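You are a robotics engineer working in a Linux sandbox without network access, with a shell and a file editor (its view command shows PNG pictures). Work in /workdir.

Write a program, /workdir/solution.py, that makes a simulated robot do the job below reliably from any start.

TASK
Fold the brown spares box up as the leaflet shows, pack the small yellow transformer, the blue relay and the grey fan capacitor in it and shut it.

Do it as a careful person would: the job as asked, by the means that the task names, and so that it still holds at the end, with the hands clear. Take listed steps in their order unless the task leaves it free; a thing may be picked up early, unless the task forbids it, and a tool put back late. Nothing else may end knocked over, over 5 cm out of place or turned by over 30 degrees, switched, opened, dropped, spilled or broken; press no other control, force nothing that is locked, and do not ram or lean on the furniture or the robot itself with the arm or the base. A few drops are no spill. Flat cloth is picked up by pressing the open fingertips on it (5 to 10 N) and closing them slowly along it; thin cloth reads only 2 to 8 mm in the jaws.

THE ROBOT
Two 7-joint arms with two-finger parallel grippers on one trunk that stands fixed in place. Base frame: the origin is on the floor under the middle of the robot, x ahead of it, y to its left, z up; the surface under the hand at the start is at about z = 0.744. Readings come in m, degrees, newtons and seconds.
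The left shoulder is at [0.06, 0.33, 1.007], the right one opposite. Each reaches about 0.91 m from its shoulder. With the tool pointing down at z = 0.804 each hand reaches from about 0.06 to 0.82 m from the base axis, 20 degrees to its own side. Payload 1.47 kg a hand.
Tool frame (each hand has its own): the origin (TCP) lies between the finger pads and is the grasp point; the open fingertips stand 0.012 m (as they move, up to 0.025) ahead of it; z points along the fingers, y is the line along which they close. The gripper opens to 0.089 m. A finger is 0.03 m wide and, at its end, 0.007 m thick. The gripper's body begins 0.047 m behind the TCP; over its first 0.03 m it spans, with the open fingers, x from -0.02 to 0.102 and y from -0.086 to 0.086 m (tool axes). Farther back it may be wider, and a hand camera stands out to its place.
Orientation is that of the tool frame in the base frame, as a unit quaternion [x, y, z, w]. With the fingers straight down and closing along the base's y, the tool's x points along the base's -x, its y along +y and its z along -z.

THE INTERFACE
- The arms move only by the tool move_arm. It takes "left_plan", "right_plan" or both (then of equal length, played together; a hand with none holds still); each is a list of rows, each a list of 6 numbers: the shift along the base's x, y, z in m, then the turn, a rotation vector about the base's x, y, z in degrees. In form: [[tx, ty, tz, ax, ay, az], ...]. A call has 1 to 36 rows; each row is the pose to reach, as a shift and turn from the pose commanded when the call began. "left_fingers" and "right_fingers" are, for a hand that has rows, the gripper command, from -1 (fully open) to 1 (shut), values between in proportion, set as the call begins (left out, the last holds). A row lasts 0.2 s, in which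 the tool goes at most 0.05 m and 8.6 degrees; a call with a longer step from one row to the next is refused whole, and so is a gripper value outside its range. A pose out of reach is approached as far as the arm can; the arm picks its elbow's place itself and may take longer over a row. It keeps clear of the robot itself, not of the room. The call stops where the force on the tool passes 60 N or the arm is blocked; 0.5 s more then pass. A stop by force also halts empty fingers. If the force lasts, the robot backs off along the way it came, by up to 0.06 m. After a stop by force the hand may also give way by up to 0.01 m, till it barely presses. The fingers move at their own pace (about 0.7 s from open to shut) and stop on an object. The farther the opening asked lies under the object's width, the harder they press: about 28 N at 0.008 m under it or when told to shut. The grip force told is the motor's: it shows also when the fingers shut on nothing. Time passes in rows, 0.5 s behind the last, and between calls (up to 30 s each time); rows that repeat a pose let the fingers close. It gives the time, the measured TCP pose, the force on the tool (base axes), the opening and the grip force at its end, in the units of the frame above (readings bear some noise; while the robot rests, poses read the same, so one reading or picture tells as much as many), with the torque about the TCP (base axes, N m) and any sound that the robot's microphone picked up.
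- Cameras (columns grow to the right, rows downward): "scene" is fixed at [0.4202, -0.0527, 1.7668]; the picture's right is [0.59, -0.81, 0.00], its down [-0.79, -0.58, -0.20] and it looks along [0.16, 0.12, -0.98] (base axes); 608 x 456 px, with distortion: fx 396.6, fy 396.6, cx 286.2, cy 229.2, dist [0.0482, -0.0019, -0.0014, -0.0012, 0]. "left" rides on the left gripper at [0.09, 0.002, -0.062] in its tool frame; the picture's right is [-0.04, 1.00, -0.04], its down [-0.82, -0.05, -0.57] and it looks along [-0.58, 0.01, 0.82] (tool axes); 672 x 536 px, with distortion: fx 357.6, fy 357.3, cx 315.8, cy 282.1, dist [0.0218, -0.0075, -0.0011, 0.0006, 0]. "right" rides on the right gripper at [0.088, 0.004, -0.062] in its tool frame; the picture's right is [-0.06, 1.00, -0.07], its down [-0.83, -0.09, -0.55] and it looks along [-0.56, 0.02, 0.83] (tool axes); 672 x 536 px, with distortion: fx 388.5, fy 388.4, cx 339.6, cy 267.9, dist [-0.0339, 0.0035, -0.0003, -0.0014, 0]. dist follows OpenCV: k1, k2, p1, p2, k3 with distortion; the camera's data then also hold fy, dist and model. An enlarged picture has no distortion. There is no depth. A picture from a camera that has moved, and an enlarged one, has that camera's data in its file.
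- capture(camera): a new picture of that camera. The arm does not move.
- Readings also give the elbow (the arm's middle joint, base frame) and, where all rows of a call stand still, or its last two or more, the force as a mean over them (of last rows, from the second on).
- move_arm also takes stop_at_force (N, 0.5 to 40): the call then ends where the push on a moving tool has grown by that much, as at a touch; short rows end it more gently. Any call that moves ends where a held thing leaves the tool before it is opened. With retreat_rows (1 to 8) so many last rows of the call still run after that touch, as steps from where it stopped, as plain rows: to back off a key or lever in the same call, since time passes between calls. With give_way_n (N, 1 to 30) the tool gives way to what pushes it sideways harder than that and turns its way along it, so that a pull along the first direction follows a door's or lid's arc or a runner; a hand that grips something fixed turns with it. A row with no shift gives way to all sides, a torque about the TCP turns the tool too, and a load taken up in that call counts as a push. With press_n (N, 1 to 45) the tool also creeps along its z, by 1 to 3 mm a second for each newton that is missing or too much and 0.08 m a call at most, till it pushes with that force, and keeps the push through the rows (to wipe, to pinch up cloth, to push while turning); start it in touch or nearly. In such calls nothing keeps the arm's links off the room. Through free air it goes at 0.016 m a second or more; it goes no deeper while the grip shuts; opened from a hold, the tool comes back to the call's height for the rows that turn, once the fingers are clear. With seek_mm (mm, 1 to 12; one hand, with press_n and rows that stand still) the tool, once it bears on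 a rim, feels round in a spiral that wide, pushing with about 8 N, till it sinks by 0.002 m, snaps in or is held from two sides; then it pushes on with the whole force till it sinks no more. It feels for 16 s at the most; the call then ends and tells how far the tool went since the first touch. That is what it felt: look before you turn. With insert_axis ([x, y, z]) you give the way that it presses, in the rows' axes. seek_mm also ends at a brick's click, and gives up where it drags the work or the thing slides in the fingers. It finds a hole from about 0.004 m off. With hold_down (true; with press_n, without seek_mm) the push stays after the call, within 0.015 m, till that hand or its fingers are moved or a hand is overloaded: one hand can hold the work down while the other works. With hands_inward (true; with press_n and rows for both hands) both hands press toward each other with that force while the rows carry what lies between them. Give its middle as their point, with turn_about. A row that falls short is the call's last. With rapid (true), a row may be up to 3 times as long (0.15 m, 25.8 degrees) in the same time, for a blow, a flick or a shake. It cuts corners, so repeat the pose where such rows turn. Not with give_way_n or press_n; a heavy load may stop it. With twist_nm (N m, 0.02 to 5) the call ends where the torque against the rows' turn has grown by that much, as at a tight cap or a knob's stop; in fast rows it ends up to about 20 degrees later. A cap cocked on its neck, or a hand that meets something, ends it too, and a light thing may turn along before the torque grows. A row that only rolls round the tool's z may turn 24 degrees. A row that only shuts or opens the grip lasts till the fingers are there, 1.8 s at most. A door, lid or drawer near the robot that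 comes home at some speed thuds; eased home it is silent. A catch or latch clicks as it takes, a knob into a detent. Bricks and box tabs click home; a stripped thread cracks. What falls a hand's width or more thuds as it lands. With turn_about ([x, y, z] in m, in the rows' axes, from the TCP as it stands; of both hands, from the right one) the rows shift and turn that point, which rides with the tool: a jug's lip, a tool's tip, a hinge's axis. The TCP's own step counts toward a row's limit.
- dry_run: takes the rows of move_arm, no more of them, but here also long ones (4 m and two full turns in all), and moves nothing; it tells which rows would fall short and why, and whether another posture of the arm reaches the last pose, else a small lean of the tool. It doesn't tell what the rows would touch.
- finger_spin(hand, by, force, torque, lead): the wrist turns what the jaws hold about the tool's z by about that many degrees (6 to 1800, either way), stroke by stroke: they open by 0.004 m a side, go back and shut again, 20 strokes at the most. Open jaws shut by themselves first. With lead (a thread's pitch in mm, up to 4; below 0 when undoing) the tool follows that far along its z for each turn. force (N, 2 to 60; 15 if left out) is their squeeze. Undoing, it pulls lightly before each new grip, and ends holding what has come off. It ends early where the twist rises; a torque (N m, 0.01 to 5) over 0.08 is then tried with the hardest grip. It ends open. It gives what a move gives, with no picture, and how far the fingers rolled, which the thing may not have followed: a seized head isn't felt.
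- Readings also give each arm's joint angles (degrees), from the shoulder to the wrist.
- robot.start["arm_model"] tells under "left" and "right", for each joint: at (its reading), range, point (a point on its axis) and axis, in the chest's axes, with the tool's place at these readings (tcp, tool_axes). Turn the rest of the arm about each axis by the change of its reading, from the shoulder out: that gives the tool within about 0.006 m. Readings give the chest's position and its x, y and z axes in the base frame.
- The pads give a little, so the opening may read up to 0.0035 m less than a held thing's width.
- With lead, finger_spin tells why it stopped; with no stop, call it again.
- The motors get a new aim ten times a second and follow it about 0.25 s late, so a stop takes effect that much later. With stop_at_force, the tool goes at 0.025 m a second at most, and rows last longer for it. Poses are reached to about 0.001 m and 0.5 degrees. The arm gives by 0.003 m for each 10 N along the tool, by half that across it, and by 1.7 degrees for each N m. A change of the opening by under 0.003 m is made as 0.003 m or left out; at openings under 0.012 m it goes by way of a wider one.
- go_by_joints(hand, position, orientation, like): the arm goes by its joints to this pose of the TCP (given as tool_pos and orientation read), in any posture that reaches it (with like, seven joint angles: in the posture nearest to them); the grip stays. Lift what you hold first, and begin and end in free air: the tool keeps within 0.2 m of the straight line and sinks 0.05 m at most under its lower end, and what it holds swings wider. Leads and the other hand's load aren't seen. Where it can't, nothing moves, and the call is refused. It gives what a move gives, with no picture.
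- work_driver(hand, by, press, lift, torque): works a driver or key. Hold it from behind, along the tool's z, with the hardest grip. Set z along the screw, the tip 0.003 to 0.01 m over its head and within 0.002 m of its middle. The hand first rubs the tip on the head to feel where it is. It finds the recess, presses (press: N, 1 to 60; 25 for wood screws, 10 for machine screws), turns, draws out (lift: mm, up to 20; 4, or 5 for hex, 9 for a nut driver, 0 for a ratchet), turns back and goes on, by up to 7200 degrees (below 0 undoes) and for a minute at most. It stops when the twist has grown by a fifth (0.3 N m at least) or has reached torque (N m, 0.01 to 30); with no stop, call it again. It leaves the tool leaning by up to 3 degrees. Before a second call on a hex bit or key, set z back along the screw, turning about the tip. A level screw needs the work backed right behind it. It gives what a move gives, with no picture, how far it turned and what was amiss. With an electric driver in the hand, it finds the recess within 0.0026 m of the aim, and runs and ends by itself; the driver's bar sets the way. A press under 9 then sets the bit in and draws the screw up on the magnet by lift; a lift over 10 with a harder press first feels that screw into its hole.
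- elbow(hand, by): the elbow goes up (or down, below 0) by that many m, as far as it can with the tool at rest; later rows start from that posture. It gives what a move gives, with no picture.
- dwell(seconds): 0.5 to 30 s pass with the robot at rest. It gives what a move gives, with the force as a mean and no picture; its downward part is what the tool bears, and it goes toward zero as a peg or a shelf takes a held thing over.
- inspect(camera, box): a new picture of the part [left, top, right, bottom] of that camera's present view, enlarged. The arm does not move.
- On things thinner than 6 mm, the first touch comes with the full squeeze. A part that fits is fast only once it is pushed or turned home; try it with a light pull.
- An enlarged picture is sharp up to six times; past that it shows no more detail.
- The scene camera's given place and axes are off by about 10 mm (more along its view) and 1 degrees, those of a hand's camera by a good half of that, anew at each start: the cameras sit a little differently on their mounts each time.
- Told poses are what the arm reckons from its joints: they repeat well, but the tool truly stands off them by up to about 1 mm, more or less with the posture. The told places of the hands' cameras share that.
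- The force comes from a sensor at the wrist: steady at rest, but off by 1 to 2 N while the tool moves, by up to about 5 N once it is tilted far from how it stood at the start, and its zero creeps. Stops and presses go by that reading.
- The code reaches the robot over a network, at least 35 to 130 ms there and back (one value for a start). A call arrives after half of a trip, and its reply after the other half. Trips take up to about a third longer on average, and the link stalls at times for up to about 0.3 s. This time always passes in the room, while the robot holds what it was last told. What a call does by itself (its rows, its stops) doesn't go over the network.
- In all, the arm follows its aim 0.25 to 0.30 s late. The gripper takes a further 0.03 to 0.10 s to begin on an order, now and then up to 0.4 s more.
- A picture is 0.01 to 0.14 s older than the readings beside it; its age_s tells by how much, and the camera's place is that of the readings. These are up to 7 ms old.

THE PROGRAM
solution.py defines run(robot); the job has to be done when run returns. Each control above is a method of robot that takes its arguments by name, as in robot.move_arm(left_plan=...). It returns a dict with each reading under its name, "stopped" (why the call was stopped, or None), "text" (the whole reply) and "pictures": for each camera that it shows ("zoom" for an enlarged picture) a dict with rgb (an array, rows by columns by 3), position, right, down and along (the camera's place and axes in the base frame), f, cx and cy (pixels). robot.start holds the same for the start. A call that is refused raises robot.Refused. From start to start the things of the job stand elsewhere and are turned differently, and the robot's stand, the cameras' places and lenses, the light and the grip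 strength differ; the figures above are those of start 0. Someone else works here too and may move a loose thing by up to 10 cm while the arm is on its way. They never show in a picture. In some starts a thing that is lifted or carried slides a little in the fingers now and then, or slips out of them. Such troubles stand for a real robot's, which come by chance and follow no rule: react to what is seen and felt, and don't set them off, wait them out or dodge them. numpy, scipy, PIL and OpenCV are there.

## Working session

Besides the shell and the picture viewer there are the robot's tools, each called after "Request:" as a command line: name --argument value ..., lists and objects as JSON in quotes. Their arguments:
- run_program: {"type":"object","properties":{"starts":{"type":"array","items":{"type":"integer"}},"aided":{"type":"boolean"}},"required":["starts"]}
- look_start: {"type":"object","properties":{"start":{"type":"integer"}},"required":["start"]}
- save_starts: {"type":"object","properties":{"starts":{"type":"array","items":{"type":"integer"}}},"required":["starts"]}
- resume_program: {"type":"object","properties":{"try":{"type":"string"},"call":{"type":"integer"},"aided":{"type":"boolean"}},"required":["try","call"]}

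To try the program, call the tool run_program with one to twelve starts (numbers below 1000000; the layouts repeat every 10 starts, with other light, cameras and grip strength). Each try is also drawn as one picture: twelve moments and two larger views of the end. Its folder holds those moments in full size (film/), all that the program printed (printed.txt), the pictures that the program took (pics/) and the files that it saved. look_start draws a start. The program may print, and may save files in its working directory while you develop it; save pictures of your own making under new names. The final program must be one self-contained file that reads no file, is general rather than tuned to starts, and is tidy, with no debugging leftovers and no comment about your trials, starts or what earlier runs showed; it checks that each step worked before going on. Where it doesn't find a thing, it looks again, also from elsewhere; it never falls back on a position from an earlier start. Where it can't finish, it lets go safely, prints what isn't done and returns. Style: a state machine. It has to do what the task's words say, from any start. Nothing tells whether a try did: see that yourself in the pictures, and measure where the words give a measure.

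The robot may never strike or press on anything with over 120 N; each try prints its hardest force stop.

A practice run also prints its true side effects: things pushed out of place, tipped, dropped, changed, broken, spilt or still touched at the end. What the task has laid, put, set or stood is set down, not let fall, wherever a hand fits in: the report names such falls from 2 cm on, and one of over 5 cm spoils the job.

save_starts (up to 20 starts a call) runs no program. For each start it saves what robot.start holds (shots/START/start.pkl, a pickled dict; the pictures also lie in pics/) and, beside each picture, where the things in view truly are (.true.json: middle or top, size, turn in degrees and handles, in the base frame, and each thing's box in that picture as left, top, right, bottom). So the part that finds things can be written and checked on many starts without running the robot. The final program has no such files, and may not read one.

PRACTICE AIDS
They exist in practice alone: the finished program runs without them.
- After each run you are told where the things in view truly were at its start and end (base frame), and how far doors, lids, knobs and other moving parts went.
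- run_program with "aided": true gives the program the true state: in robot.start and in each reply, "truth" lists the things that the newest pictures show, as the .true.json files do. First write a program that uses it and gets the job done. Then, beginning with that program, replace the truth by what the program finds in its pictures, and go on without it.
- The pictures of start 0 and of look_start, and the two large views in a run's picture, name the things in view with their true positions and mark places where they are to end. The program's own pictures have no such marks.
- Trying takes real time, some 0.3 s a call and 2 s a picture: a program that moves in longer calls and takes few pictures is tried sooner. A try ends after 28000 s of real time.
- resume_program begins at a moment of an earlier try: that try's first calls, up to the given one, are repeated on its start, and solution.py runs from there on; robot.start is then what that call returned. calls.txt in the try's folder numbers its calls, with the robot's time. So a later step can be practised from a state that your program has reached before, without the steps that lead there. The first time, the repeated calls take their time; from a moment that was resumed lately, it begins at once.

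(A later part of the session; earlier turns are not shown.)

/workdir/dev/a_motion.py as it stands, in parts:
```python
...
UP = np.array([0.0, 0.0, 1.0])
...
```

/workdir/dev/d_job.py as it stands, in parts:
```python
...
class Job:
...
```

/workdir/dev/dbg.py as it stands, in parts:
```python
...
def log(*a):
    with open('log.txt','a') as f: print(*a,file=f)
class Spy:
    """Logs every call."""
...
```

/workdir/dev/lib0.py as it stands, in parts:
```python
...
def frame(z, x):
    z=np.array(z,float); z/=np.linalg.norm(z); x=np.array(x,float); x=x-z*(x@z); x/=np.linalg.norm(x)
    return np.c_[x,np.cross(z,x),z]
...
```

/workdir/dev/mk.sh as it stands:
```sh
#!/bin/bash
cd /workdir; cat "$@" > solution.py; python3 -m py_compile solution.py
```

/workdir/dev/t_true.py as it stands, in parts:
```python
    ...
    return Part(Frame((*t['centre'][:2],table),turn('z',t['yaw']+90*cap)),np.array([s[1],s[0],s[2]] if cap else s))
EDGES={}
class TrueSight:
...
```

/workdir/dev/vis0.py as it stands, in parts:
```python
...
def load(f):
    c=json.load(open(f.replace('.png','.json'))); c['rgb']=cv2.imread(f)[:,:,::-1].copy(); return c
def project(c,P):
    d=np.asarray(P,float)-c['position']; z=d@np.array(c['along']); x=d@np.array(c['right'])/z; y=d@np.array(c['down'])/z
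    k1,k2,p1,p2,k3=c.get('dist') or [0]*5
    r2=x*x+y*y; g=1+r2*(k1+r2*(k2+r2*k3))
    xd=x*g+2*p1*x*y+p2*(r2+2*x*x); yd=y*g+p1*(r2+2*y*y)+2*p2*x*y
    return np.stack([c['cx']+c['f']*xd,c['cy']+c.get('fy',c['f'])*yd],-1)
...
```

```bash
cd /workdir && cat dev/d_job.py
```

```text
# ---------------------------------------------------------------- the job

# Places of the box (x, y, yaw), reckoned from the table's front edge.
HALFWAY = (0.09, 0.04)
OVER_EDGE = (-0.01, 0.10, -90)
SIDEWAYS = (0.07, 0.08, 0)
PACKING = (0.11, 0.09, 0)
WING_PLACE = {"left": (0.13, 0.10, 72), "right": (0.09, 0.07, -90)}
WING_SWING = {"left": 72, "right": 30}
PARKING = [(x, y) for x in (0.09, 0.17) for y in (-0.44, -0.365, -0.29)]
CLEAR_OF_BOX = -0.26
BERTH = {"capacitor": (0.036, 0.005), "relay": (-0.034, 0.032), "transformer": (-0.034, -0.021)}

# Least angles at which the creases have to rest for the next step to work.
SIDE_UP, FRONT_EAR_IN, BACK_EAR_IN, WALL_RAISED, WING_IN, FLAP_IN = 85, 84, 88, 28, 91, 35
SET = 0.65  # share of a further bend that a crease keeps
HOLD = 4  # seconds for a crease to take its set
VISITS = 10


class Job:
    def __init__(self, robot):
        self.robot = robot
        self.arms = Arms(robot)
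        self.sight = Sight(robot)
        self.box = Box((0.6, 0.18, 0), 0.744)
        self.bench = None
        self.parts = {}
        self.packed = set()
        self.bends = {}
        self.loaded = False
        self.locked = False

    # -- looking

    def view_pose(self, hand, target, aside, height):
        x = np.clip(target[0] - 0.02, 0.46, 0.58)
        lean = np.clip(np.degrees(np.arctan2(x + 0.02 - target[0], height + 0.1)) - 30, -45, 0)
        return np.array([x, target[1] - SIDE[hand] * aside, self.box.table + height]), attitude(0, lean)

    def hover(self, *hands, aside=0.16):
        self.arms.move({hand: [self.view_pose(hand, self.box.place, aside, 0.24)] for hand in hands},
                       jaws=dict.fromkeys(hands, 0.0))
        for hand in hands:
            self.arms.straighten(hand)

    def glance(self, *creases):
        self.box = self.sight.track(self.box, [self.sight.shoot(hand) for hand in HANDS], creases)

    def look(self, *creases):
        self.hover(*HANDS)
        self.glance(*creases)

    def on_bench(self, x, y, yaw):
        return np.r_[self.bench.point((x, y, 0))[:2], self.bench.yaw + yaw]

    def lies_at(self, place, within=0.009):
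        off = self.box.place - self.on_bench(*place)
        return abs(off[0]) < within and abs(off[1]) < 3 * within and abs(wrapped(off[2])) < 500 * within

    # -- holding and sliding the box

    def press(self, spots, force):
        """Sets shut fingers down on the card; spots: hand -> (x, y, attitude) in the box's axes."""
        def at(*heights):
            return {hand: [self.box.frame.touch((x, y, z), att, DOWN) for z in heights]
                    for hand, (x, y, att) in spots.items()}
        self.arms.move(at(0.13, 0.06), jaws=dict.fromkeys(spots, 0.0))
        if self.arms.move(at(0.012), stop_at_force=6):
            raise Trouble("the fingers met something above the card")
        self.arms.move(at(0.007, CARD + 0.0005))
        self.arms.move(at(*[CARD + 0.0005] * 5), press_n=force, hold_down=True, insert_axis=DOWN.tolist())

    def hold(self, hand, x, y, att, force=15):
        self.press({hand: (x, y, att)}, force)
        before = self.box.place
        self.glance()
        if np.hypot(*(self.box.place - before)[:2]) > 0.012:
            raise Trouble("the box moved before it was held")

    def release(self, *hands):
        aim = self.arms.aim
        self.arms.move({hand: [moved(aim[hand], 0.02 * UP)] * 2 for hand in hands}, step=0.008)
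        aim.update({hand: self.arms.pose(hand) for hand in hands})
        self.arms.move({hand: [moved(aim[hand], 0.09 * UP)] for hand in hands})

    def drag(self, spots, goal):
        """Slides the box to a place with fingers pressed on the given spots."""
        start = self.box.place
        change = np.r_[goal[:2] - start[:2], wrapped(goal[2] - start[2])]
        lean = {"left": attitude(0, -10, 12), "right": attitude(0, -10, -20)}
        self.press({hand: (*spot, self.box.frame.axes.T @ lean[hand]) for hand, spot in spots.items()}, 10)
        frames = [self.box.at(start + change * [t * t if change[0] < 0 else t, t, t]).frame
                  for t in np.linspace(0, 1, 9)[1:]]
        self.arms.move({hand: [f.touch((*spot, CARD + 0.0005), f.axes.T @ lean[hand], DOWN) for f in frames]
                        for hand, spot in spots.items()}, step=0.015, press_n=10, insert_axis=DOWN.tolist())
        self.release(*spots)

    # -- folding the tray

    def overbend(self, crease, first, wanted, most):
        """How far to bend a crease: further each time, by what it has sprung back too much."""
        more = (wanted - self.box.angle[crease]) / SET
        self.bends[crease] = min(most, self.bends[crease] + min(more, 15)) if crease in self.bends else first
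        return self.bends[crease]

    def fold_side(self, hand):
        """Lifts the overhanging side from below and bends it over the base."""
        s, name = SIDE[hand], hand + " side"
        bend = self.overbend(name, 168, 92, 182)
        self.hold(OTHER[hand], -s * 0.01, 0.04, attitude(90, -s * 8))
        box, att = self.box, attitude(90 + 90 * s, s * 55)

        def pose(angle):
            spot, push = box.bent({name: angle}).outside(name, s * 0.045, np.interp(angle, [-10, 30], [0.043, 0.038]))
            return box.frame.touch(spot, att, push)

        def beside(x, z):
            return box.frame.touch((s * x, -0.045, z), att, UP)

        self.arms.go(hand, [beside(0.17, 0.1), beside(0.17, -0.006), beside(0.15, -0.008), beside(0.135, -0.008)])
        self.arms.go(hand, [pose(a) for a in sweep(-10, bend, 6)])
        self.robot.dwell(seconds=HOLD)
        self.arms.go(hand, [pose(a) for a in sweep(bend, 50, 12)] + [beside(0.17, 0.1)])
        self.release(OTHER[hand])

    def fold_ears(self, hand, names):
        s = SIDE[hand]
        self.hold(OTHER[hand], -s * 0.03, 0.035, attitude(90, -s * 14), 12)
        box, att = self.box.bent({hand + " side": 90}), attitude(90 - 90 * s, s * 8)

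        def pose(name, angle):
            height = np.copysign(0.022, PANELS[name].outline[0, 0])
            spot, push = box.bent({name: angle}).outside(name, height, 0.038)
            return box.frame.bear(spot, att, push)

        for name in names:
            first = min(box.angle[name] - 22, 30)
            bend = self.overbend(name, 162 if "back" in name else 158, 94, 176)
            self.arms.go(hand, [moved(pose(name, first), 0.07 * UP), moved(pose(name, first), 0.035 * UP)])
            self.arms.approach(hand, [pose(name, first)])
            self.arms.go(hand, [pose(name, a) for a in sweep(first, bend, 10)])
            self.robot.dwell(seconds=HOLD)
            self.arms.go(hand, [pose(name, a) for a in sweep(bend, 55, 15)] + [moved(pose(name, 55), 0.07 * UP)])
        self.release(OTHER[hand])

    def raise_front(self):
        """Lifts the overhanging front wall by its end."""
        self.hold("left", 0.0, 0.035, attitude(90, -8))
        box, att = self.box, attitude(180, 60)

        def pose(angle, x=0.075):
            spot, _ = box.bent({"front": angle}).outside("front", -x, 0.036)
            return box.frame.touch(spot + 0.007 * DOWN, att, (0, 0.5, 1))

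        above = box.frame.tool((0.14, -0.125, 0.1), att)
        self.arms.go("right", [above, pose(-15, 0.13), pose(-15)])
        self.arms.go("right", [pose(a) for a in sweep(-15, 96, 7)])
        self.robot.dwell(seconds=HOLD)
        self.arms.go("right", [pose(a) for a in sweep(92, 25, 12)] + [pose(25, 0.13), above])
        self.release("left")

    def roll_front(self):
        """Curls the inner wall over the front ears and squeezes it against the front wall."""
        arms = self.arms
        self.hold("left", 0, 0.04, attitude(90, 0, 12))
        box = self.box

        def spot(front, curl, reach):
            return box.bent({"front": front, "inner": curl}).outside("inner", 0, reach)

        def nudge(front, curl, back=0.0, up=0.0):
            point, push = spot(front, curl, 0.03)
            return box.frame.touch(point + [0, -back, up], attitude(0, 0, -55 + curl / 3), push)

        def jaw(curl):
            return 0.0095 + 0.066 * np.cos(np.radians(max(curl, 90) / 2))

        def wrap(front, curl, back=0.0):
            point, push = spot(front, curl, 0.033)
            return box.frame.tool(point - back * push, attitude(0, 0, -min(45, 90 - curl / 2)), jaw(curl), finger=-1)

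        arms.go("right", [nudge(25, 0, 0.035, 0.09), nudge(25, 0, 0.035), nudge(25, 0)])
        way = [nudge(a, np.interp(a, [50, 90], [0, 50])) for a in sweep(25, 90, 6)]
        way += [nudge(90, curl) for curl in sweep(55, 92, 6)]
        arms.go("right", way)
        self.robot.dwell(seconds=HOLD)
        arms.go("right", way[:4:-2] + [nudge(45, 30, 0.025)])
        arms.go("right", [arms.aim["right"]] * 2 + [wrap(45, 30, 0.035)], jaw=jaw(30))
        arms.go("right", [wrap(*a) for a in np.linspace((45, 30), (90, 65), 10)], step=0.01)
        arms.go("right", [wrap(90, curl) for curl in sweep(65, 90, 5)])
        for curl in range(90, 181, 15):
            arms.go("right", [wrap(90, min(180, curl + 15))] * 3, jaw=jaw(curl), angle=4)
        arms.set_jaw("right", 0)
        self.release("left")
        for _ in range(3):
            if arms.opening("right") < 0.011:
                break
            arms.set_jaw("right", 0.03)
            arms.set_jaw("right", 0)
        self.robot.dwell(seconds=HOLD)
        squeezed = 0.006 < arms.opening("right") < 0.011
        arms.let_go("right", 0.03, 0.05)
        if not squeezed:
            raise Trouble("the inner wall did not come down against the front wall")

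    def lock_tabs(self):
        """Presses the rolled wall down, so that its tabs click into their slots."""
        top = self.box.frame.tool((0, -0.070, WALL_HEIGHT), UPRIGHT)
        self.arms.go("right", [moved(top, 0.06 * UP), moved(top, 0.008 * UP)])
        self.locked = self.arms.go("right", [moved(top, 0.014 * DOWN)], step=0.002, stop_at_force=12)
        self.arms.go("right", [moved(top, 0.06 * UP)])

    def raise_back(self):
        """Lifts the back wall and the lid by the overhanging wing."""
        self.hold("right", 0.0, -0.005, attitude(0, 0, -8))
        box, att = self.box, turn("z", 20) @ attitude(0, 0, 55)

        def pose(angle, out=0.0):
            spot, push = box.bent({"back": angle}).outside("lid", -0.106, 0.108)
            return box.frame.touch(spot + out * np.array([-0.35, 1, 0]), att, push)

        self.arms.go("left", [moved(pose(-4, 0.035), 0.1 * UP), moved(pose(-4, 0.035), 0.03 * UP)])
        self.arms.approach("left", [pose(-4, 0.035), pose(-4)])
        self.arms.go("left", [pose(a) for a in sweep(-4, 97, 4)])
        self.robot.dwell(seconds=HOLD)
        self.arms.go("left", [pose(a) for a in sweep(97, 30, 6)] + [pose(30, 0.1), moved(pose(30, 0.1), 0.14 * UP)])
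        self.release("right")

    # -- folding the lid's panels

    def lid_grip(self, back=82, lid=8, depth=0.02):
        panel = self.box.bent({"back": back, "lid": lid}).panel("lid")
        return panel.tool((0, LID_LENGTH - depth, 0), EDGE_ON, CARD)

    def grip_card(self, hand):
        self.arms.set_jaw(hand, 0)
        if not 0.001 < self.arms.opening(hand) < 0.006:
            raise Trouble(f"the {hand} hand did not get hold of the card")

    def lid_way(self):
        """Poses of the hand that holds the lid, from where the lid rests to upright."""
        return [self.lid_grip(*a) for a in np.linspace((self.box.angle["back"], self.box.angle["lid"]), (82, 8), 9)]

    def take_lid(self):
        rest = self.box.angle["back"], self.box.angle["lid"]
        self.hover("right", aside=0.34)
        outside = self.lid_grip(*rest, -0.06)
        self.arms.go("left", [moved(outside, 0.06 * UP), outside], jaw=0.05)
        self.arms.approach("left", [self.lid_grip(*rest)])
        self.grip_card("left")
        self.arms.go("left", self.lid_way())

    def carry(self, place):
        way = []
        for between in np.linspace(self.box.place, self.on_bench(*place), 16):
            self.box = self.box.at(between)
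            way.append(self.lid_grip())
        self.arms.go("left", way, step=0.02, angle=6)

    def fold_wing(self, side):
        """Breaks the crease by turning the gripped wing, then pinches the wing towards the lid."""
        arms, s, name, swing = self.arms, SIDE[side], side + " wing", WING_SWING[side]
        gap = CARD + 0.0395 * np.sin(np.radians(self.overbend(name, 166, 97, 176)))
        self.carry(WING_PLACE[side])
        upright = self.box.bent({"back": 82, "lid": 8})
        crease = upright.bent({name: 0}).panel(name).child((-s * 0.082, 0, 0), np.eye(3))
        att = EDGE_ON @ turn("z", 90 + 90 * s)
        held = arms.aim["left"]
        grip, away = (crease.tool((0, y, 0), att, CARD) for y in (0.01, 0.065))

        def about(pose, angle):
            return crease.origin + turn("z", angle) @ (pose[0] - crease.origin), turn("z", angle) @ pose[1]

        def twist(pose, first, last):
            shares = sweep(first, last, 0.07)
            arms.move({"left": [about(held, s * swing * t) for t in shares],
                       "right": [about(pose, s * (swing - 95) * t) for t in shares]})

        def pad(angle, reach=0.03):
            return crease.tool(turn("x", angle) @ (0, reach, -CARD / 2), att, 0.04, finger=-s)

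        arms.go("right", [away], jaw=0.04)
        arms.approach("right", [grip])
        self.grip_card("right")
        twist(grip, 0, 1)
        self.robot.dwell(seconds=HOLD)
        twist(grip, 1, 0.55)
        arms.let_go("right", 0.04, 0.055)
        twist(away, 0.55, 0)
        arms.go("right", [pad(25, 0.05)] + [pad(a) for a in sweep(35, 135, 8)] + [pad(140, 0.033)])
        arms.set_jaw("right", 0.022)
        arms.go("right", [crease.tool((0, -0.04, (gap - CARD) / 2), att, gap)])
        arms.set_jaw("right", gap)
        self.robot.dwell(seconds=HOLD)
        arms.let_go("right", JAW_MAX, 0.09)
        self.hover("right", aside=0.34)

    def fold_flap(self):
        """Creases the flap no further than needed: its spring is what keeps the lid shut."""
        def pose(angle, reach=0.01):
            return self.box.bent({"flap": angle}).panel("flap").tool((-0.02, reach, 0), EDGE_ON, CARD)

        now = self.box.angle["flap"]
        self.hover("right", aside=0.34)
        self.arms.go("left", [moved(pose(now, 0.06), 0.06 * UP), pose(now, 0.06)], jaw=0.05)
        self.arms.approach("left", [pose(now)])
        self.grip_card("left")
        self.arms.go("left", [pose(a) for a in sweep(now, 98, 6)])
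        self.robot.dwell(seconds=HOLD)
        self.arms.go("left", [pose(a) for a in sweep(98, 55, 6)])
        self.arms.let_go("left", 0.05, 0.08)

    # -- handling the parts

    def find(self, name):
        """Looks for a part where it was last seen, then over the rest of the table."""
        places = [self.bench.point((0.14, y, 0)) for y in (-0.1, -0.33, 0.12)]
        for place in ([self.parts[name].frame.origin] if name in self.parts else []) + places:
            for _ in range(3):
                views = []
                for aside in (0.1, 0.0):
                    self.arms.go("right", [self.view_pose("right", place, aside, 0.2)], jaw=JAW_MAX)
                    views.append(self.sight.shoot("right"))
                part = self.sight.find_part(name, views, self.box, self.bench)
                if part is None:
                    break
                if np.linalg.norm(part.frame.origin - place) < 0.05:
                    self.parts[name] = part
                    return part
                place = part.frame.origin
        self.parts.pop(name, None)
        raise Trouble(f"the {name} is not to be seen")

    @staticmethod
    def grasp_pose(point, att, width):
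        """The pose with the fingertips just clear of the surface at a point."""
        clear = 0.005 + FINGERTIP[0] * abs(att[2, 0])
        return point + clear * UP - att[:, 2] * tip_ahead(width), att

    def grasp_attitude(self, part):
        """The least lean about the closing line with which the hand reaches the part."""
        camera = wrapped(part.frame.yaw, 180)
        for lean in (0, -10, 10, -20, -30, -38):
            for azimuth in (camera, camera - np.copysign(180, camera)):
                att = turn("z", azimuth) @ attitude(0, lean)
                pose = self.grasp_pose(part.frame.origin + 0.05 * UP, att, part.size[1])
                if abs(azimuth) < 135 and spare_reach("right", pose) > 0.02:
                    return att
        raise Trouble("a part lies out of reach")

    def pick(self, part):
        arms, width = self.arms, part.size[1]
        grasp = self.grasp_pose(part.frame.origin, self.grasp_attitude(part), width)
        arms.straighten("right")
        arms.go("right", [moved(grasp, 0.06 * UP - 0.04 * grasp[1][:, 2]), moved(grasp, 0.05 * UP)], jaw=width + 0.022)
        arms.approach("right", [grasp])
        arms.set_jaw("right", width - 0.012)
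        if abs(arms.opening("right") - width) > 0.006:
            arms.set_jaw("right", width + 0.022)
            raise Trouble("the fingers did not close on the part")
        self.loaded = True
        arms.shift("right", 0.03 * UP, step=0.015, carrying=True)

    def put(self, point, yaw, wall=None):
        """Carries the held part low, rising only at `wall`, and sets it down by touch."""
        arms, width = self.arms, self.arms.opening("right")
        att = arms.aim["right"][1]
        att = turn("z", yaw - np.degrees(np.arctan2(att[1, 0], att[0, 0]))) @ att
        down = self.grasp_pose(point, att, width)
        way = [moved(down, 0.03 * UP)]
        if wall is not None:
            before = self.grasp_pose(wall, att, width)
            way = [moved(before, 0.03 * UP), moved(before, 0.062 * UP), moved(down, 0.059 * UP)] + way
        arms.go("right", way, step=0.025, angle=6, carrying=True)
        if not arms.go("right", [moved(down, 0.012 * DOWN)], step=0.003, stop_at_force=3, carrying=True):
            raise Trouble("the part did not come to rest")
        arms.set_jaw("right", width + 0.009)
        self.loaded = False
        arms.shift("right", 0.08 * UP)

    def in_box(self, part):
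        """Whether the part lies inside, clear of where the wings and the flap will come."""
        corners = part.frame.point([part.size * (i, j, 0) for i in (-0.5, 0.5) for j in (-0.5, 0.5)])
        return np.all(np.abs(self.box.frame.local(corners)[:, :2]) < (0.07, 0.057))

    # -- shutting

    def shut_lid(self):
        """The left hand brings the lid over, then backs the box while the right tucks the flap in."""
        arms, box = self.arms, self.box
        rest = box.angle["back"], box.angle["lid"]

        def front(y, z, lean=-28):
            return box.frame.touch((0, y, z), attitude(0, 0, lean), (0, 1, 0))

        def behind(y, z):
            return box.frame.touch((0, y, z), attitude(0, 0, 40), (0, -1, 0))

        def on_top(z):
            return box.frame.touch((0, -0.052, z), attitude(0, 0, -5), DOWN)

        def push(back, lid):
            reach = np.interp(back + lid, [45, 120, 150], [0.125, 0.102, 0.1])
            spot, way = box.bent({"back": back, "lid": lid}).outside("lid", 0, reach)
            return box.frame.bear(spot, attitude(0, -10, np.interp(back + lid, [35, 90, 150], [65, 55, 45])), way)

        def tuck(lid, flap, more=0.0):
            (_, y, z), _ = box.bent({"back": 90, "lid": lid, "flap": flap}).outside("flap", 0, 0.025)
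            return front(y + more, z)

        arms.go("right", [front(-0.1, 0.13, -40), front(-0.1, 0.03, -40), front(-0.078, 0.03, -40)])
        first = push(rest[0] - 13, rest[1])
        wide = moved(first, box.frame.axes @ (0, 0.03, 0))
        arms.go("left", [moved(wide, 0.13 * UP), wide, first])
        arms.go("left", [push(a, rest[1]) for a in sweep(rest[0] - 13, 90, 5)]
                + [push(90, a) for a in sweep(rest[1], 45, 5)])
        arms.go("right", [front(-0.12, 0.04, -40), front(-0.12, 0.16), tuck(45, 10)])
        arms.move({"left": [push(90, a) for a in sweep(45, 57, 4)], "right": [tuck(a, 10) for a in sweep(45, 57, 4)]})
        arms.go("right", [tuck(57, box.angle["flap"]), tuck(60, 62)])
        arms.go("left", [behind(0.02, 0.14), behind(0.1, 0.1), behind(0.1, 0.04), behind(0.077, 0.04)])
        arms.go("right", [tuck(*a) for a in np.linspace((60, 62), (65, 96), 8)])
        give = (arms.give("left") - arms.give("right")) @ box.frame.axes[:, 1]
        more = np.clip(give + 0.001, 0.002, 0.007)
        arms.go("right", [tuck(68, 106, more), tuck(72, 106, more), tuck(75, 104, more), front(more - 0.064, 0.059)],
                step=0.003)
        arms.go("right", [front(-0.08, 0.059)], step=0.003)
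        arms.go("right", [front(-0.08, 0.1), on_top(0.1)])
        blocked = arms.go("right", [on_top(WALL_HEIGHT - 0.001)], stop_at_force=10)
        self.robot.dwell(seconds=0.5 if blocked else HOLD)
        arms.go("right", [on_top(0.11), front(-0.11, 0.15)], step=0.008)
        arms.go("left", [behind(0.13, 0.04), behind(0.17, 0.2)], step=0.01)

    # -- the states

    def survey(self):
        """find the blank and the table"""
        arms = self.arms
        views = []
        if arms.aim["left"][1][0, 0] < 0:
            views = [self.sight.shoot(hand) for hand in HANDS]
            arms.move({hand: [(np.array([0.46, -s * 0.24, 1.0]), attitude(s * a)) for a in (90, 0)]
                       for hand, s in SIDE.items()})
        self.hover(*HANDS, aside=0.2)
        views += [self.sight.shoot(hand) for hand in HANDS]
        self.box = self.sight.find_blank(views, self.box)
        arms.move({"left": [(np.array([0.55, self.box.place[1] + 0.17, 0.96]), attitude(65, -10))],
                   "right": [(np.array([0.55, min(self.box.place[1], 0.2) - 0.2, 0.96]), attitude(-55, -10))]})
        views += [self.sight.shoot(hand) for hand in HANDS]
        spot = self.box.frame.tool((-0.04, 0.04, CARD), self.box.frame.axes.T @ UPRIGHT)
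        arms.go("left", [moved(spot, 0.08 * UP), moved(spot, 0.02 * UP)])
        if not arms.go("left", [moved(spot, 0.02 * DOWN)], step=0.002, stop_at_force=4):
            raise Trouble("the fingers did not meet the card")
        table = arms.fingertips("left")[2] - CARD
        arms.shift("left", 0.08 * UP)
        self.box = self.sight.calibrate(views, Box(self.box.place, table))
        self.bench = self.sight.find_bench(views[-4:], self.box)
        return self.clear

    def clear(self):
        """set the parts aside"""
        self.hover("left", aside=0.25)
        for name in BERTH:
            if name not in self.parts:
                self.find(name)
        sideways = {name: self.bench.local(part.frame.origin)[1] for name, part in self.parts.items()}
        in_the_way = [name for name in BERTH if sideways[name] > CLEAR_OF_BOX]
        if not in_the_way:
            return self.sides
        name = min(in_the_way, key=sideways.get)
        part = self.find(name)
        others = [other.frame.origin for other in self.parts.values() if other is not part]
        spots = [self.bench.point((x, y, 0)) for x, y in PARKING]
        spot = max(spots, key=lambda p: min([0.065] + [np.linalg.norm(p - other) for other in others]))
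        self.pick(part)
        self.put(spot, self.bench.yaw)
        self.parts[name] = Part(Frame(spot, self.bench.axes), part.size)
        self.find(name)
        return self.clear

    def to_edge(self):
        """Slides the blank a step towards hanging over the table's edge, front wall first."""
        if self.box.place[0] > self.bench.origin[0] + 0.12 or self.box.place[1] > 0.15:
            self.hover("right", aside=0.3)
            self.drag({"left": (0, 0.055)}, self.on_bench(*HALFWAY, self.box.place[2] - self.bench.yaw))
        else:
            self.drag({"left": (0, 0.22), "right": (0.06, 0.05)}, self.on_bench(*OVER_EDGE))

    def sides(self):
        """fold the sides up"""
        self.look(*[name for name in PANELS if f"{name.split()[0]} side" in self.bends and "wing" not in name])
        low = [hand for hand in HANDS if self.box.angle[hand + " side"] < SIDE_UP]
        if not low:
            return self.ears
        if self.bends or self.lies_at(OVER_EDGE):
            self.fold_side(low[0])
        else:
            self.to_edge()
        return self.sides

    def ears(self):
        """fold the ears in"""
        self.look(*[name for name in self.bends if "ear" in name])
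        for hand in HANDS:
            wanted = {hand + " front ear": FRONT_EAR_IN, hand + " back ear": BACK_EAR_IN}
            names = [name for name, angle in wanted.items() if self.box.angle[name] < angle]
            if names:
                self.fold_ears(hand, names)
                return self.ears
        return self.front_wall

    def front_wall(self):
        """raise the front wall"""
        self.look("front")
        if self.box.angle["front"] > WALL_RAISED:
            return self.roll
        self.raise_front()
        return self.front_wall

    def roll(self):
        """roll the inner wall over and lock its tabs"""
        self.look("front", "inner")
        if self.box.angle["front"] > 80 and self.box.angle["inner"] > 165:
            if self.locked:
                return self.back_wall
            self.lock_tabs()
        elif self.lies_at(SIDEWAYS):
            self.locked = False
            self.roll_front()
        else:
            self.drag({"left": (0, 0.24), "right": (0, 0.04)}, self.on_bench(*SIDEWAYS))
        return self.roll

    def back_wall(self):
        """raise the back wall"""
        self.look("back", "lid")
        if self.box.angle["back"] > WALL_RAISED:
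            return self.wings
        if self.bench.local(self.box.panel("lid").point((-0.106, 0.108, 0)))[0] < -0.024:
            self.raise_back()
        else:
            self.drag({"left": (0, 0.24), "right": (0, 0.02)}, self.on_bench(*SIDEWAYS))
        return self.back_wall

    def wings(self):
        """fold the lid's wings in"""
        self.look("back", "lid", "left wing", "right wing")
        flat = [side for side in HANDS[::-1] if self.box.angle[side + " wing"] < WING_IN]
        if not flat:
            return self.flap
        self.take_lid()
        for side in flat:
            self.fold_wing(side)
        self.carry(PACKING)
        self.arms.go("left", self.lid_way()[::-1])
        self.arms.let_go("left", 0.03, 0.08)
        self.arms.shift("left", 0.06 * UP)
        return self.wings

    def flap(self):
        """fold the lid's flap in"""
        self.look("flap")
        if self.box.angle["flap"] > FLAP_IN:
            return self.pack
        self.fold_flap()
        return self.flap

    def pack(self):
        """pack the parts"""
        self.look()
        self.hover("left", aside=0.34)
        for name, berth in BERTH.items():
            if name in self.packed:
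                continue
            part = self.find(name)
            if self.in_box(part):
                self.packed.add(name)
                continue
            berth = self.box.frame.child((*berth, CARD), np.eye(3))
            self.pick(part)
            self.put(berth.origin, berth.yaw, wall=self.box.frame.point((BERTH[name][0], -0.135, 0)))
            self.parts[name] = Part(berth, part.size)
            return self.pack
        return self.shut

    def shut(self):
        """shut the lid"""
        self.look("back", "lid", "flap")
        if self.box.angle["back"] + self.box.angle["lid"] > 176 and self.box.angle["flap"] > 60:
            return None
        self.shut_lid()
        self.box = self.box.bent({"back": 88, "lid": 92, "flap": 86})
        return self.shut

    # -- the machine

    def withdraw(self):
        """Sets down what is held, lets go and lifts both hands clear."""
        arms = self.arms
        if self.loaded and arms.reading["right_finger_force"] > 5:
            arms.shift("right", 0.1 * DOWN, stop_at_force=3)
        self.loaded = False
        for hand in HANDS[::-1]:
            if arms.opening(hand) > 0.001:
                arms.set_jaw(hand, min(arms.opening(hand) + 0.02, JAW_MAX))
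            arms.aim[hand] = arms.pose(hand)
            if arms.fingertips(hand)[2] < self.box.table + 0.2:
                arms.shift(hand, -0.07 * arms.aim[hand][1][:, 2], step=0.015)
                arms.aim[hand] = arms.pose(hand)
                arms.shift(hand, (self.box.table + 0.22 - arms.aim[hand][0][2]) * UP)

    def run(self, state=None):
        steps = [self.survey, self.clear, self.sides, self.ears, self.front_wall, self.roll,
                 self.back_wall, self.wings, self.flap, self.pack, self.shut]
        state, visits = state or steps[0], Counter()
        while state and visits[state] < VISITS:
            visits[state] += 1
            try:
                state = state()
            except (Trouble, self.robot.Refused) as trouble:
                print(f"While trying to {state.__doc__}: {trouble}")
                try:
                    self.withdraw()
                except (Trouble, self.robot.Refused) as trouble:
                    print(f"While withdrawing: {trouble}")
        if state:
            print("Not done: " + "; ".join(step.__doc__ for step in steps[steps.index(state):]))


def run(robot):
    Job(robot).run()
```

```bash
cd /workdir && cat dev/vis0.py dev/mont.py && ls shots/0 shots/0/pics && python3 -c "
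import json
for t in json.load(open('shots/1/pics/000_scene.true.json')): print(t)
" | cut -c1-420 | head -40; python3 dev/mont.py tmp/m.png 3 0.75 shots/1/pics/000_*.png shots/6/pics/000_*.png
```

```text
import numpy as np, cv2, json
def load(f):
    c=json.load(open(f.replace('.png','.json'))); c['rgb']=cv2.imread(f)[:,:,::-1].copy(); return c
def project(c,P):
    d=np.asarray(P,float)-c['position']; z=d@np.array(c['along']); x=d@np.array(c['right'])/z; y=d@np.array(c['down'])/z
    k1,k2,p1,p2,k3=c.get('dist') or [0]*5
    r2=x*x+y*y; g=1+r2*(k1+r2*(k2+r2*k3))
    xd=x*g+2*p1*x*y+p2*(r2+2*x*x); yd=y*g+p1*(r2+2*y*y)+2*p2*x*y
    return np.stack([c['cx']+c['f']*xd,c['cy']+c.get('fy',c['f'])*yd],-1)
def rectify(c,o,ex,ey,xr,yr,res):
    X,Y=np.meshgrid(np.arange(xr[0],xr[1],res*np.sign(xr[1]-xr[0])),np.arange(yr[0],yr[1],res*np.sign(yr[1]-yr[0])))
    P=np.array(o)+X[...,None]*np.array(ex)+Y[...,None]*np.array(ey)
    uv=project(c,P).astype(np.float32)
    return cv2.remap(c['rgb'],uv[...,0],uv[...,1],cv2.INTER_LINEAR)
def grid(im,xr,yr,res,step=0.01,col=(0,255,255)):
    o=im.copy()
    for v in np.arange(-1,1,step):
        i=int(round((v-xr[0])/res*np.sign(xr[1]-xr[0]))); j=int(round((v-yr[0])/res*np.sign(yr[1]-yr[0])))
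        cv2.line(o,(i,0),(i,9999),col,1); cv2.line(o,(0,j),(9999,j),col,1)
    o=cv2.addWeighted(o,0.25,im,0.75,0)
    for v in np.arange(-1,1,step):
        i=int(round((v-xr[0])/res*np.sign(xr[1]-xr[0]))); j=int(round((v-yr[0])/res*np.sign(yr[1]-yr[0])))
        cv2.putText(o,'%d'%round(v*1000),(i-10,10),0,0.3,col,1); cv2.putText(o,'%d'%round(v*1000),(0,j+3),0,0.3,col,1)
    return o
import sys
from PIL import Image, ImageDraw
out=sys.argv[1]; cols=int(sys.argv[2]); scale=float(sys.argv[3]); fs=sys.argv[4:]
ims=[Image.open(f).convert('RGB') for f in fs]
ims=[i.resize((int(i.size[0]*scale),int(i.size[1]*scale)),Image.LANCZOS) for i in ims]
W=max(i.size[0] for i in ims);H=max(i.size[1] for i in ims)
o=Image.new('RGB',(cols*W,-(-len(ims)//cols)*H))
for k,i in enumerate(ims):
    ImageDraw.Draw(i).text((3,3),'/'.join(fs[k].split('/')[-3:]).replace('pics/',''),fill=(255,255,0))
    o.paste(i,((k%cols)*W,(k//cols)*H))
o.save(out)
shots/0:
pics
start.pkl

shots/0/pics:
000_left.json
000_left.png
000_left.true.json
000_right.json
000_right.png
000_right.true.json
000_scene.json
000_scene.png
000_scene.true.json
time_s
things
```

View /workdir/tmp/m.png

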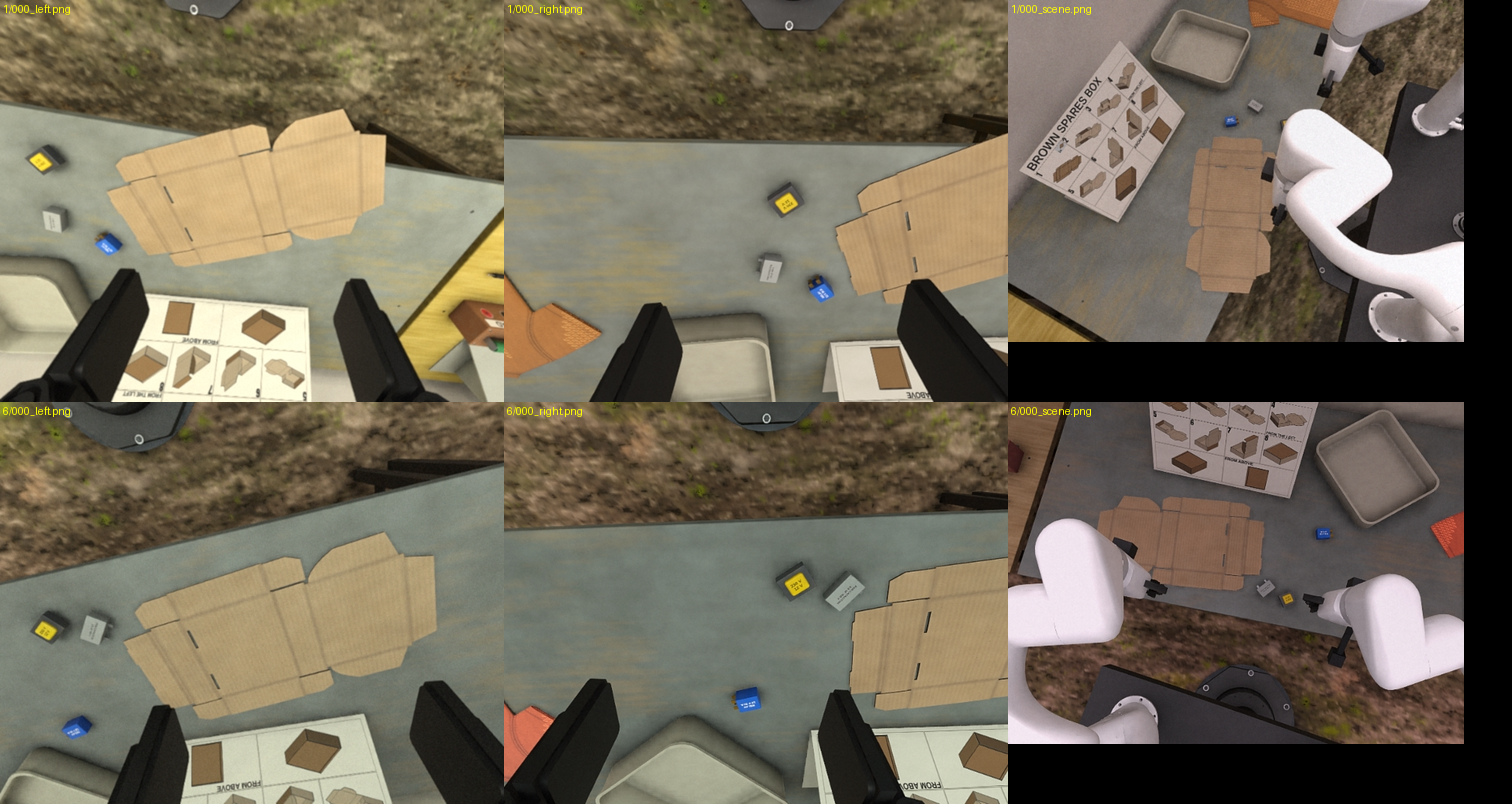

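```bash
cd /workdir && cat > dev/edges0.py <<'EOF'
import sys; sys.path.insert(0,'dev')
from vis0 import *
E={}; tiles=[]
for n in range(20):
    T={t['name']:t for t in json.load(open(f'shots/{n}/pics/000_scene.true.json'))['things']}
    b=T['brown spares box']; z=b['centre'][2]-0.0015
    res=[]
    for cam in ('left','right'):
        c=load(f'shots/{n}/pics/000_{cam}.png')
        im=cv2.GaussianBlur(c['rgb'].astype(np.float32),(0,0),0.8); L=np.log(im+8)
        ys=np.linspace(-0.4,0.3,140); best=(-1,)
        for a in np.arange(-12,12,0.25):
            xs=np.arange(0.33,0.56,0.001)
            P=np.stack(np.broadcast_arrays(xs[:,None]-np.tan(np.radians(a))*ys,ys,z),-1)
            uv=project(c,P).astype(np.float32); v=cv2.remap(L,uv[...,0],uv[...,1],cv2.INTER_LINEAR,borderValue=(np.nan,)*3)[...,2]
            g=np.nan_to_num(np.clip(v[4:]-v[:-4],-0.4,0.4)).mean(1); i=g.argmax()
            best=max(best,(g[i],xs[i+2],a))
        res.append(best)
    print(n,np.round(b['centre'],3),b['yaw'],np.round(res,3).tolist())
    E[tuple(np.round(b['centre'][:2],3).tolist())]=(round(float(res[1][1]),3),float(res[1][2]))
print(E)
EOF
python3 dev/edges0.py
```

```text
0 [0.628 0.159 0.745] 2.0 [[0.226, 0.445, -1.75], [0.323, 0.453, -2.0]]
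1 [0.599 0.141 0.751] 17.0 [[0.173, 0.452, -5.5], [0.305, 0.447, -6.0]]
2 [0.628 0.176 0.737] -23.0 [[0.345, 0.453, 6.5], [0.34, 0.44, 6.5]]
3 [0.619 0.263 0.736] -31.0 [[0.191, 0.489, 1.25], [0.034, 0.479, 4.75]]
4 [0.596 0.092 0.748] -48.0 [[0.187, 0.464, 0.75], [0.219, 0.458, 0.25]]
5 [0.636 0.211 0.751] 0.0 [[0.269, 0.457, -5.5], [0.309, 0.45, -6.25]]
6 [0.575 0.323 0.733] 13.0 [[0.174, 0.422, 7.25], [0.334, 0.414, 7.0]]
7 [0.643 0.256 0.75 ] -4.0 [[0.12, 0.426, 3.75], [0.366, 0.438, 3.25]]
8 [0.573 0.196 0.742] -33.0 [[0.153, 0.412, 0.75], [0.306, 0.411, 0.75]]
9 [0.629 0.14  0.744] -2.0 [[0.185, 0.476, -5.0], [0.04, 0.503, -10.0]]
10 [0.628 0.159 0.745] 2.0 [[0.226, 0.449, -1.0], [0.021, 0.526, 7.75]]
11 [0.599 0.141 0.751] 17.0 [[0.135, 0.452, -7.0], [0.311, 0.449, -6.5]]
12 [0.628 0.176 0.737] -23.0 [[0.206, 0.432, 6.75], [0.4, 0.443, 5.5]]
13 [0.619 0.263 0.736] -31.0 [[0.234, 0.503, 3.0], [0.083, 0.489, 1.5]]
14 [0.596 0.092 0.748] -48.0 [[0.161, 0.459, -0.25], [0.04, 0.469, -1.5]]
15 [0.636 0.211 0.751] 0.0 [[0.183, 0.457, -5.75], [0.329, 0.451, -5.25]]
16 [0.575 0.323 0.733] 13.0 [[0.157, 0.423, 7.5], [0.349, 0.418, 6.75]]
17 [0.643 0.256 0.75 ] -4.0 [[0.246, 0.43, 3.25], [0.4, 0.434, 3.5]]
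18 [0.573 0.196 0.742] -33.0 [[0.224, 0.417, 1.0], [0.269, 0.411, 0.5]]
19 [0.629 0.14  0.744] -2.0 [[0.277, 0.475, -6.75], [0.275, 0.488, -6.5]]
{(0.628, 0.159): (0.526, 7.75), (0.599, 0.141): (0.449, -6.5), (0.628, 0.176): (0.443, 5.5), (0.619, 0.263): (0.489, 1.5), (0.596, 0.092): (0.469, -1.5), (0.636, 0.211): (0.451, -5.25), (0.575, 0.323): (0.418, 6.75), (0.643, 0.256): (0.434, 3.5), (0.573, 0.196): (0.411, 0.5), (0.629, 0.14): (0.488, -6.5)}
```

```bash
cd /workdir && python3 - <<'EOF'
s=open('dev/t_true.py').read()
s=s.replace("EDGES={}","EDGES={(0.628,0.159):(0.453,-1.5),(0.599,0.141):(0.450,-6.2),(0.628,0.176):(0.443,6.3),(0.619,0.263):(0.493,2),(0.596,0.092):(0.461,0.3),(0.636,0.211):(0.454,-5.7),(0.575,0.323):(0.419,7.1),(0.643,0.256):(0.432,3.4),(0.573,0.196):(0.413,0.75),(0.629,0.14):(0.480,-6.2)}")
open('dev/t_true.py','w').write(s)
EOF
cat > dev/r_true.py <<'EOF'


Sight=TrueSight
EOF
cat > dev/r_dev.py <<'EOF'


MAXTROUBLE=3
class Enough(Exception): pass
def devjob(robot):
    spy=Spy(robot); job=Job(spy); n=[0]
    def pr(*a):
        log('PRINT',*a); n[0]+=1
        if n[0]>=MAXTROUBLE: raise Enough
    globals()['print']=pr
    import functools,types
    for name in 'survey clear sides ears front_wall roll back_wall wings flap pack shut'.split():
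        def mk(f,name=name):
            @functools.wraps(f)
            def g(self):
                log('== %s at call %d'%(name,spy.n))
                with open('states.pkl','ab') as fh: pickle.dump((name,spy.n,dump_job(self)),fh)
                return f(self)
            return g
        if not hasattr(getattr(Job,name),'__wrapped__'): setattr(Job,name,mk(getattr(Job,name)))
    return job
def dump_job(j):
    return dict(box=(j.box.place.tolist(),float(j.box.table),{k:float(v) for k,v in j.box.angle.items()}),bench=None if j.bench is None else (j.bench.origin.tolist(),float(j.bench.yaw)),
        parts={k:(p.frame.origin.tolist(),float(p.frame.yaw),p.size.tolist()) for k,p in j.parts.items()},packed=sorted(j.packed),bends={k:float(v) for k,v in j.bends.items()},locked=bool(j.locked),
        mounts={k:np.array(v).tolist() for k,v in getattr(j.sight,'mounts',{}).items()})
def run(robot):
    try: devjob(robot).run(); log('== END')
    except Enough: log('== GAVE UP')
EOF
dev/mk.sh dev/a_motion.py dev/b_model.py dev/d_job.py dev/dbg.py dev/t_true.py dev/r_true.py dev/r_dev.py
```

```text
(no output)
```

Request:
run_program --starts '[0]' --aided true

```text
start 0: the program crashed; ended at 0 s after 0 calls; force stops 0; side effects: none; picture: runs/037_start0/film.png
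truly, at the start (base frame, m): brown spares box middle [0.628, 0.159, 0.745], turned 2.0 degrees; small yellow transformer middle [0.524, -0.102, 0.754], turned -86.0 degrees; brown spares box inside top [0.628, 0.161, 0.747], turned 2.0 degrees; blue relay middle [0.61, -0.086, 0.755], turned 155.0 degrees; grey fan capacitor middle [0.753, -0.02, 0.753], turned 65.0 degrees; brown spares box left side middle [0.517, 0.155, 0.745], turned to 0.0 degrees (shut 90.0, open 0.0); brown spares box left back ear middle [0.514, 0.255, 0.745], turned to 0.0 degrees (shut 90.0, open 0.0); brown spares box left front ear middle [0.521, 0.053, 0.745], turned to -0.0 degrees (shut 90.0, open 0.0); brown spares box left lid wing middle [0.521, 0.354, 0.745], turned to 0.0 degrees (shut 90.0, open 0.0); brown spares box back wall middle [0.624, 0.26, 0.745], turned to -0.0 degrees (shut 90.0, open 0.0); brown spares box inner wall middle [0.633, 0.004, 0.745], turned to 0.0 degrees (shut 90.0, open 0.0); brown spares box front wall middle [0.631, 0.058, 0.745], turned to -0.0 degrees (shut 90.0, open 0.0); brown spares box lid middle [0.621, 0.355, 0.745], turned to 0.0 degrees (shut 90.0, open 0.0); brown spares box wall top middle [0.632, 0.031, 0.745], turned to -0.0 degrees (shut 90.0, open 0.0); brown spares box lid flap middle [0.618, 0.446, 0.745], turned to 0.0 degrees (shut 90.0, open 0.0); brown spares box right side middle [0.738, 0.163, 0.745], turned to 0.0 degrees (shut 90.0, open 0.0)
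truly, at the end (base frame, m): brown spares box middle [0.628, 0.159, 0.745], turned 2.0 degrees; small yellow transformer middle [0.524, -0.102, 0.754], turned -86.0 degrees; brown spares box inside top [0.628, 0.161, 0.747], turned 2.0 degrees; blue relay middle [0.61, -0.086, 0.755], turned 155.0 degrees; grey fan capacitor middle [0.753, -0.02, 0.753], turned 65.0 degrees; brown spares box left side middle [0.517, 0.155, 0.745], turned to 0.0 degrees (shut 90.0, open 0.0); brown spares box left back ear middle [0.514, 0.255, 0.745], turned to 0.0 degrees (shut 90.0, open 0.0); brown spares box left front ear middle [0.521, 0.053, 0.745], turned to -0.0 degrees (shut 90.0, open 0.0); brown spares box left lid wing middle [0.521, 0.354, 0.745], turned to 0.0 degrees (shut 90.0, open 0.0); brown spares box back wall middle [0.624, 0.26, 0.745], turned to -0.0 degrees (shut 90.0, open 0.0); brown spares box inner wall middle [0.633, 0.004, 0.745], turned to 0.0 degrees (shut 90.0, open 0.0); brown spares box front wall middle [0.631, 0.058, 0.745], turned to -0.0 degrees (shut 90.0, open 0.0); brown spares box lid middle [0.621, 0.355, 0.745], turned to 0.0 degrees (shut 90.0, open 0.0); brown spares box wall top middle [0.632, 0.031, 0.745], turned to -0.0 degrees (shut 90.0, open 0.0); brown spares box lid flap middle [0.618, 0.446, 0.745], turned to 0.0 degrees (shut 90.0, open 0.0); brown spares box right side middle [0.738, 0.163, 0.745], turned to 0.0 degrees (shut 90.0, open 0.0)
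truly, parts that move: brown spares box left side turns from 90 (shut) to 0 (open) degrees: 0 at the start, 0 to 0 on the way, 0 at the end; brown spares box left back ear turns from 90 (shut) to 0 (open) degrees: 0 at the start, 0 to 0 on the way, 0 at the end; brown spares box left front ear turns from 90 (shut) to 0 (open) degrees: -0 at the start, -0 to -0 on the way, -0 at the end; brown spares box left lid wing turns from 90 (shut) to 0 (open) degrees: 0 at the start, 0 to 0 on the way, 0 at the end; brown spares box back wall turns from 90 (shut) to 0 (open) degrees: -0 at the start, -0 to -0 on the way, -0 at the end; brown spares box inner wall turns from 90 (shut) to 0 (open) degrees: 0 at the start, 0 to 0 on the way, 0 at the end; brown spares box front wall turns from 90 (shut) to 0 (open) degrees: -0 at the start, -0 to -0 on the way, -0 at the end; brown spares box lid turns from 90 (shut) to 0 (open) degrees: 0 at the start, 0 to 0 on the way, 0 at the end
Traceback (most recent call last):
  File "solution.py", line 1056, in run
    try: devjob(robot).run(); log('== END')
         ~~~~~~~~~~~~~~~~~^^
  File "solution.py", line 910, in run
    state = state()
  File "solution.py", line 1045, in g
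    log('== %s at call %d'%(name,spy.n))
    ~~~^^^^^^^^^^^^^^^^^^^^^^^^^^^^^^^^^
  File "solution.py", line 929, in log
    with open('log.txt','a') as f: print(*a,file=f)
                                   ~~~~~^^^^^^^^^^^
TypeError: devjob.<locals>.pr() got an unexpected keyword argument 'file'
```

```bash
cd /workdir && sed -i "s/with open('log.txt','a') as f: print(\*a,file=f)/with open('log.txt','a') as f: f.write(' '.join(map(str,a))+'\\\\n')/" dev/dbg.py && grep -n "log.txt" dev/dbg.py && cat > dev/mkt.sh <<'EOF'
#!/bin/bash
cd /workdir; dev/mk.sh dev/a_motion.py dev/b_model.py dev/d_job.py dev/dbg.py dev/t_true.py dev/r_true.py dev/r_dev.py "$@"
EOF
chmod +x dev/mkt.sh; dev/mkt.sh
```

```text
7:    with open('log.txt','a') as f: f.write(' '.join(map(str,a))+'\n')
```

Request:
run_program --starts '[0]' --aided true

```text
start 0: the program ran to its end; ended at 685 s after 384 calls; force stops 0; side effects: spares front is still touched; spares inner is still touched; picture: runs/038_start0/film.png
truly, at the start (base frame, m): brown spares box middle [0.628, 0.159, 0.745], turned 2.0 degrees; small yellow transformer middle [0.524, -0.102, 0.754], turned -86.0 degrees; brown spares box inside top [0.628, 0.161, 0.747], turned 2.0 degrees; blue relay middle [0.61, -0.086, 0.755], turned 155.0 degrees; grey fan capacitor middle [0.753, -0.02, 0.753], turned 65.0 degrees; brown spares box left side middle [0.517, 0.155, 0.745], turned to 0.0 degrees (shut 90.0, open 0.0); brown spares box left back ear middle [0.514, 0.255, 0.745], turned to 0.0 degrees (shut 90.0, open 0.0); brown spares box left front ear middle [0.521, 0.053, 0.745], turned to -0.0 degrees (shut 90.0, open 0.0); brown spares box left lid wing middle [0.521, 0.354, 0.745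], turned to 0.0 degrees (shut 90.0, open 0.0); brown spares box back wall middle [0.624, 0.26, 0.745], turned to -0.0 degrees (shut 90.0, open 0.0); brown spares box inner wall middle [0.633, 0.004, 0.745], turned to 0.0 degrees (shut 90.0, open 0.0); brown spares box front wall middle [0.631, 0.058, 0.745], turned to -0.0 degrees (shut 90.0, open 0.0); brown spares box lid middle [0.621, 0.355, 0.745], turned to 0.0 degrees (shut 90.0, open 0.0); brown spares box wall top middle [0.632, 0.031, 0.745], turned to -0.0 degrees (shut 90.0, open 0.0); brown spares box lid flap middle [0.618, 0.446, 0.745], turned to 0.0 degrees (shut 90.0, open 0.0); brown spares box right side middle [0.738, 0.163, 0.745], turned to 0.0 degrees (shut 90.0, open 0.0)
truly, at the end (base frame, m): brown spares box middle [0.554, -0.336, 0.832], turned 0.0 degrees; small yellow transformer middle [0.532, -0.441, 0.754], turned -2.0 degrees; brown spares box inside top [0.554, -0.334, 0.834], turned 0.0 degrees; brown spares box wall top middle [0.555, -0.409, 0.882], turned to 59.5 degrees (shut 90.0, open 0.0); brown spares box inner wall middle [0.554, -0.406, 0.86], turned to 119.9 degrees (shut 90.0, open 0.0); brown spares box front wall middle [0.554, -0.412, 0.857], turned to 90.5 degrees (shut 90.0, open 0.0); brown spares box right front ear middle [0.611, -0.409, 0.856], turned to 90.0 degrees (shut 90.0, open 0.0); brown spares box left side middle [0.468, -0.336, 0.858], turned to 90.5 degrees (shut 90.0, open 0.0); brown spares box right side middle [0.641, -0.336, 0.855], turned to 90.4 degrees (shut 90.0, open 0.0); brown spares box left back ear middle [0.495, -0.263, 0.857], turned to 90.1 degrees (shut 90.0, open 0.0); brown spares box right back ear middle [0.614, -0.263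, 0.855], turned to 91.2 degrees (shut 90.0, open 0.0); brown spares box lid middle [0.554, -0.14, 0.826], turned to -1.0 degrees (shut 90.0, open 0.0); brown spares box lid flap middle [0.553, -0.049, 0.82], turned to 0.1 degrees (shut 90.0, open 0.0); brown spares box left lid wing middle [0.453, -0.137, 0.827], turned to 0.1 degrees (shut 90.0, open 0.0); brown spares box back wall middle [0.554, -0.235, 0.831], turned to -2.3 degrees (shut 90.0, open 0.0); brown spares box right lid wing middle [0.654, -0.137, 0.824], turned to 0.0 degrees (shut 90.0, open 0.0)
truly, parts that move: brown spares box left side turns from 90 (shut) to 0 (open) degrees: 0 at the start, 0 to 157.8 on the way, 90.5 at the end; brown spares box left back ear turns from 90 (shut) to 0 (open) degrees: 0 at the start, -68.6 to 157.4 on the way, 90.1 at the end; brown spares box left front ear turns from 90 (shut) to 0 (open) degrees: -0 at the start, -68.7 to 152.6 on the way, 90 at the end; brown spares box left lid wing turns from 90 (shut) to 0 (open) degrees: 0 at the start, 0 to 0.1 on the way, 0.1 at the end; brown spares box back wall turns from 90 (shut) to 0 (open) degrees: -0 at the start, -2.3 to 1.9 on the way, -2.3 at the end; brown spares box inner wall turns from 90 (shut) to 0 (open) degrees: 0 at the start, 0 to 121 on the way, 119.9 at the end; brown spares box front wall turns from 90 (shut) to 0 (open) degrees: -0 at the start, -1 to 103.5 on the way, 90.5 at the end; brown spares box lid turns from 90 (shut) to 0 (open) degrees: 0 at the start, -1 to 1.7 on the way, -1 at the end
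```

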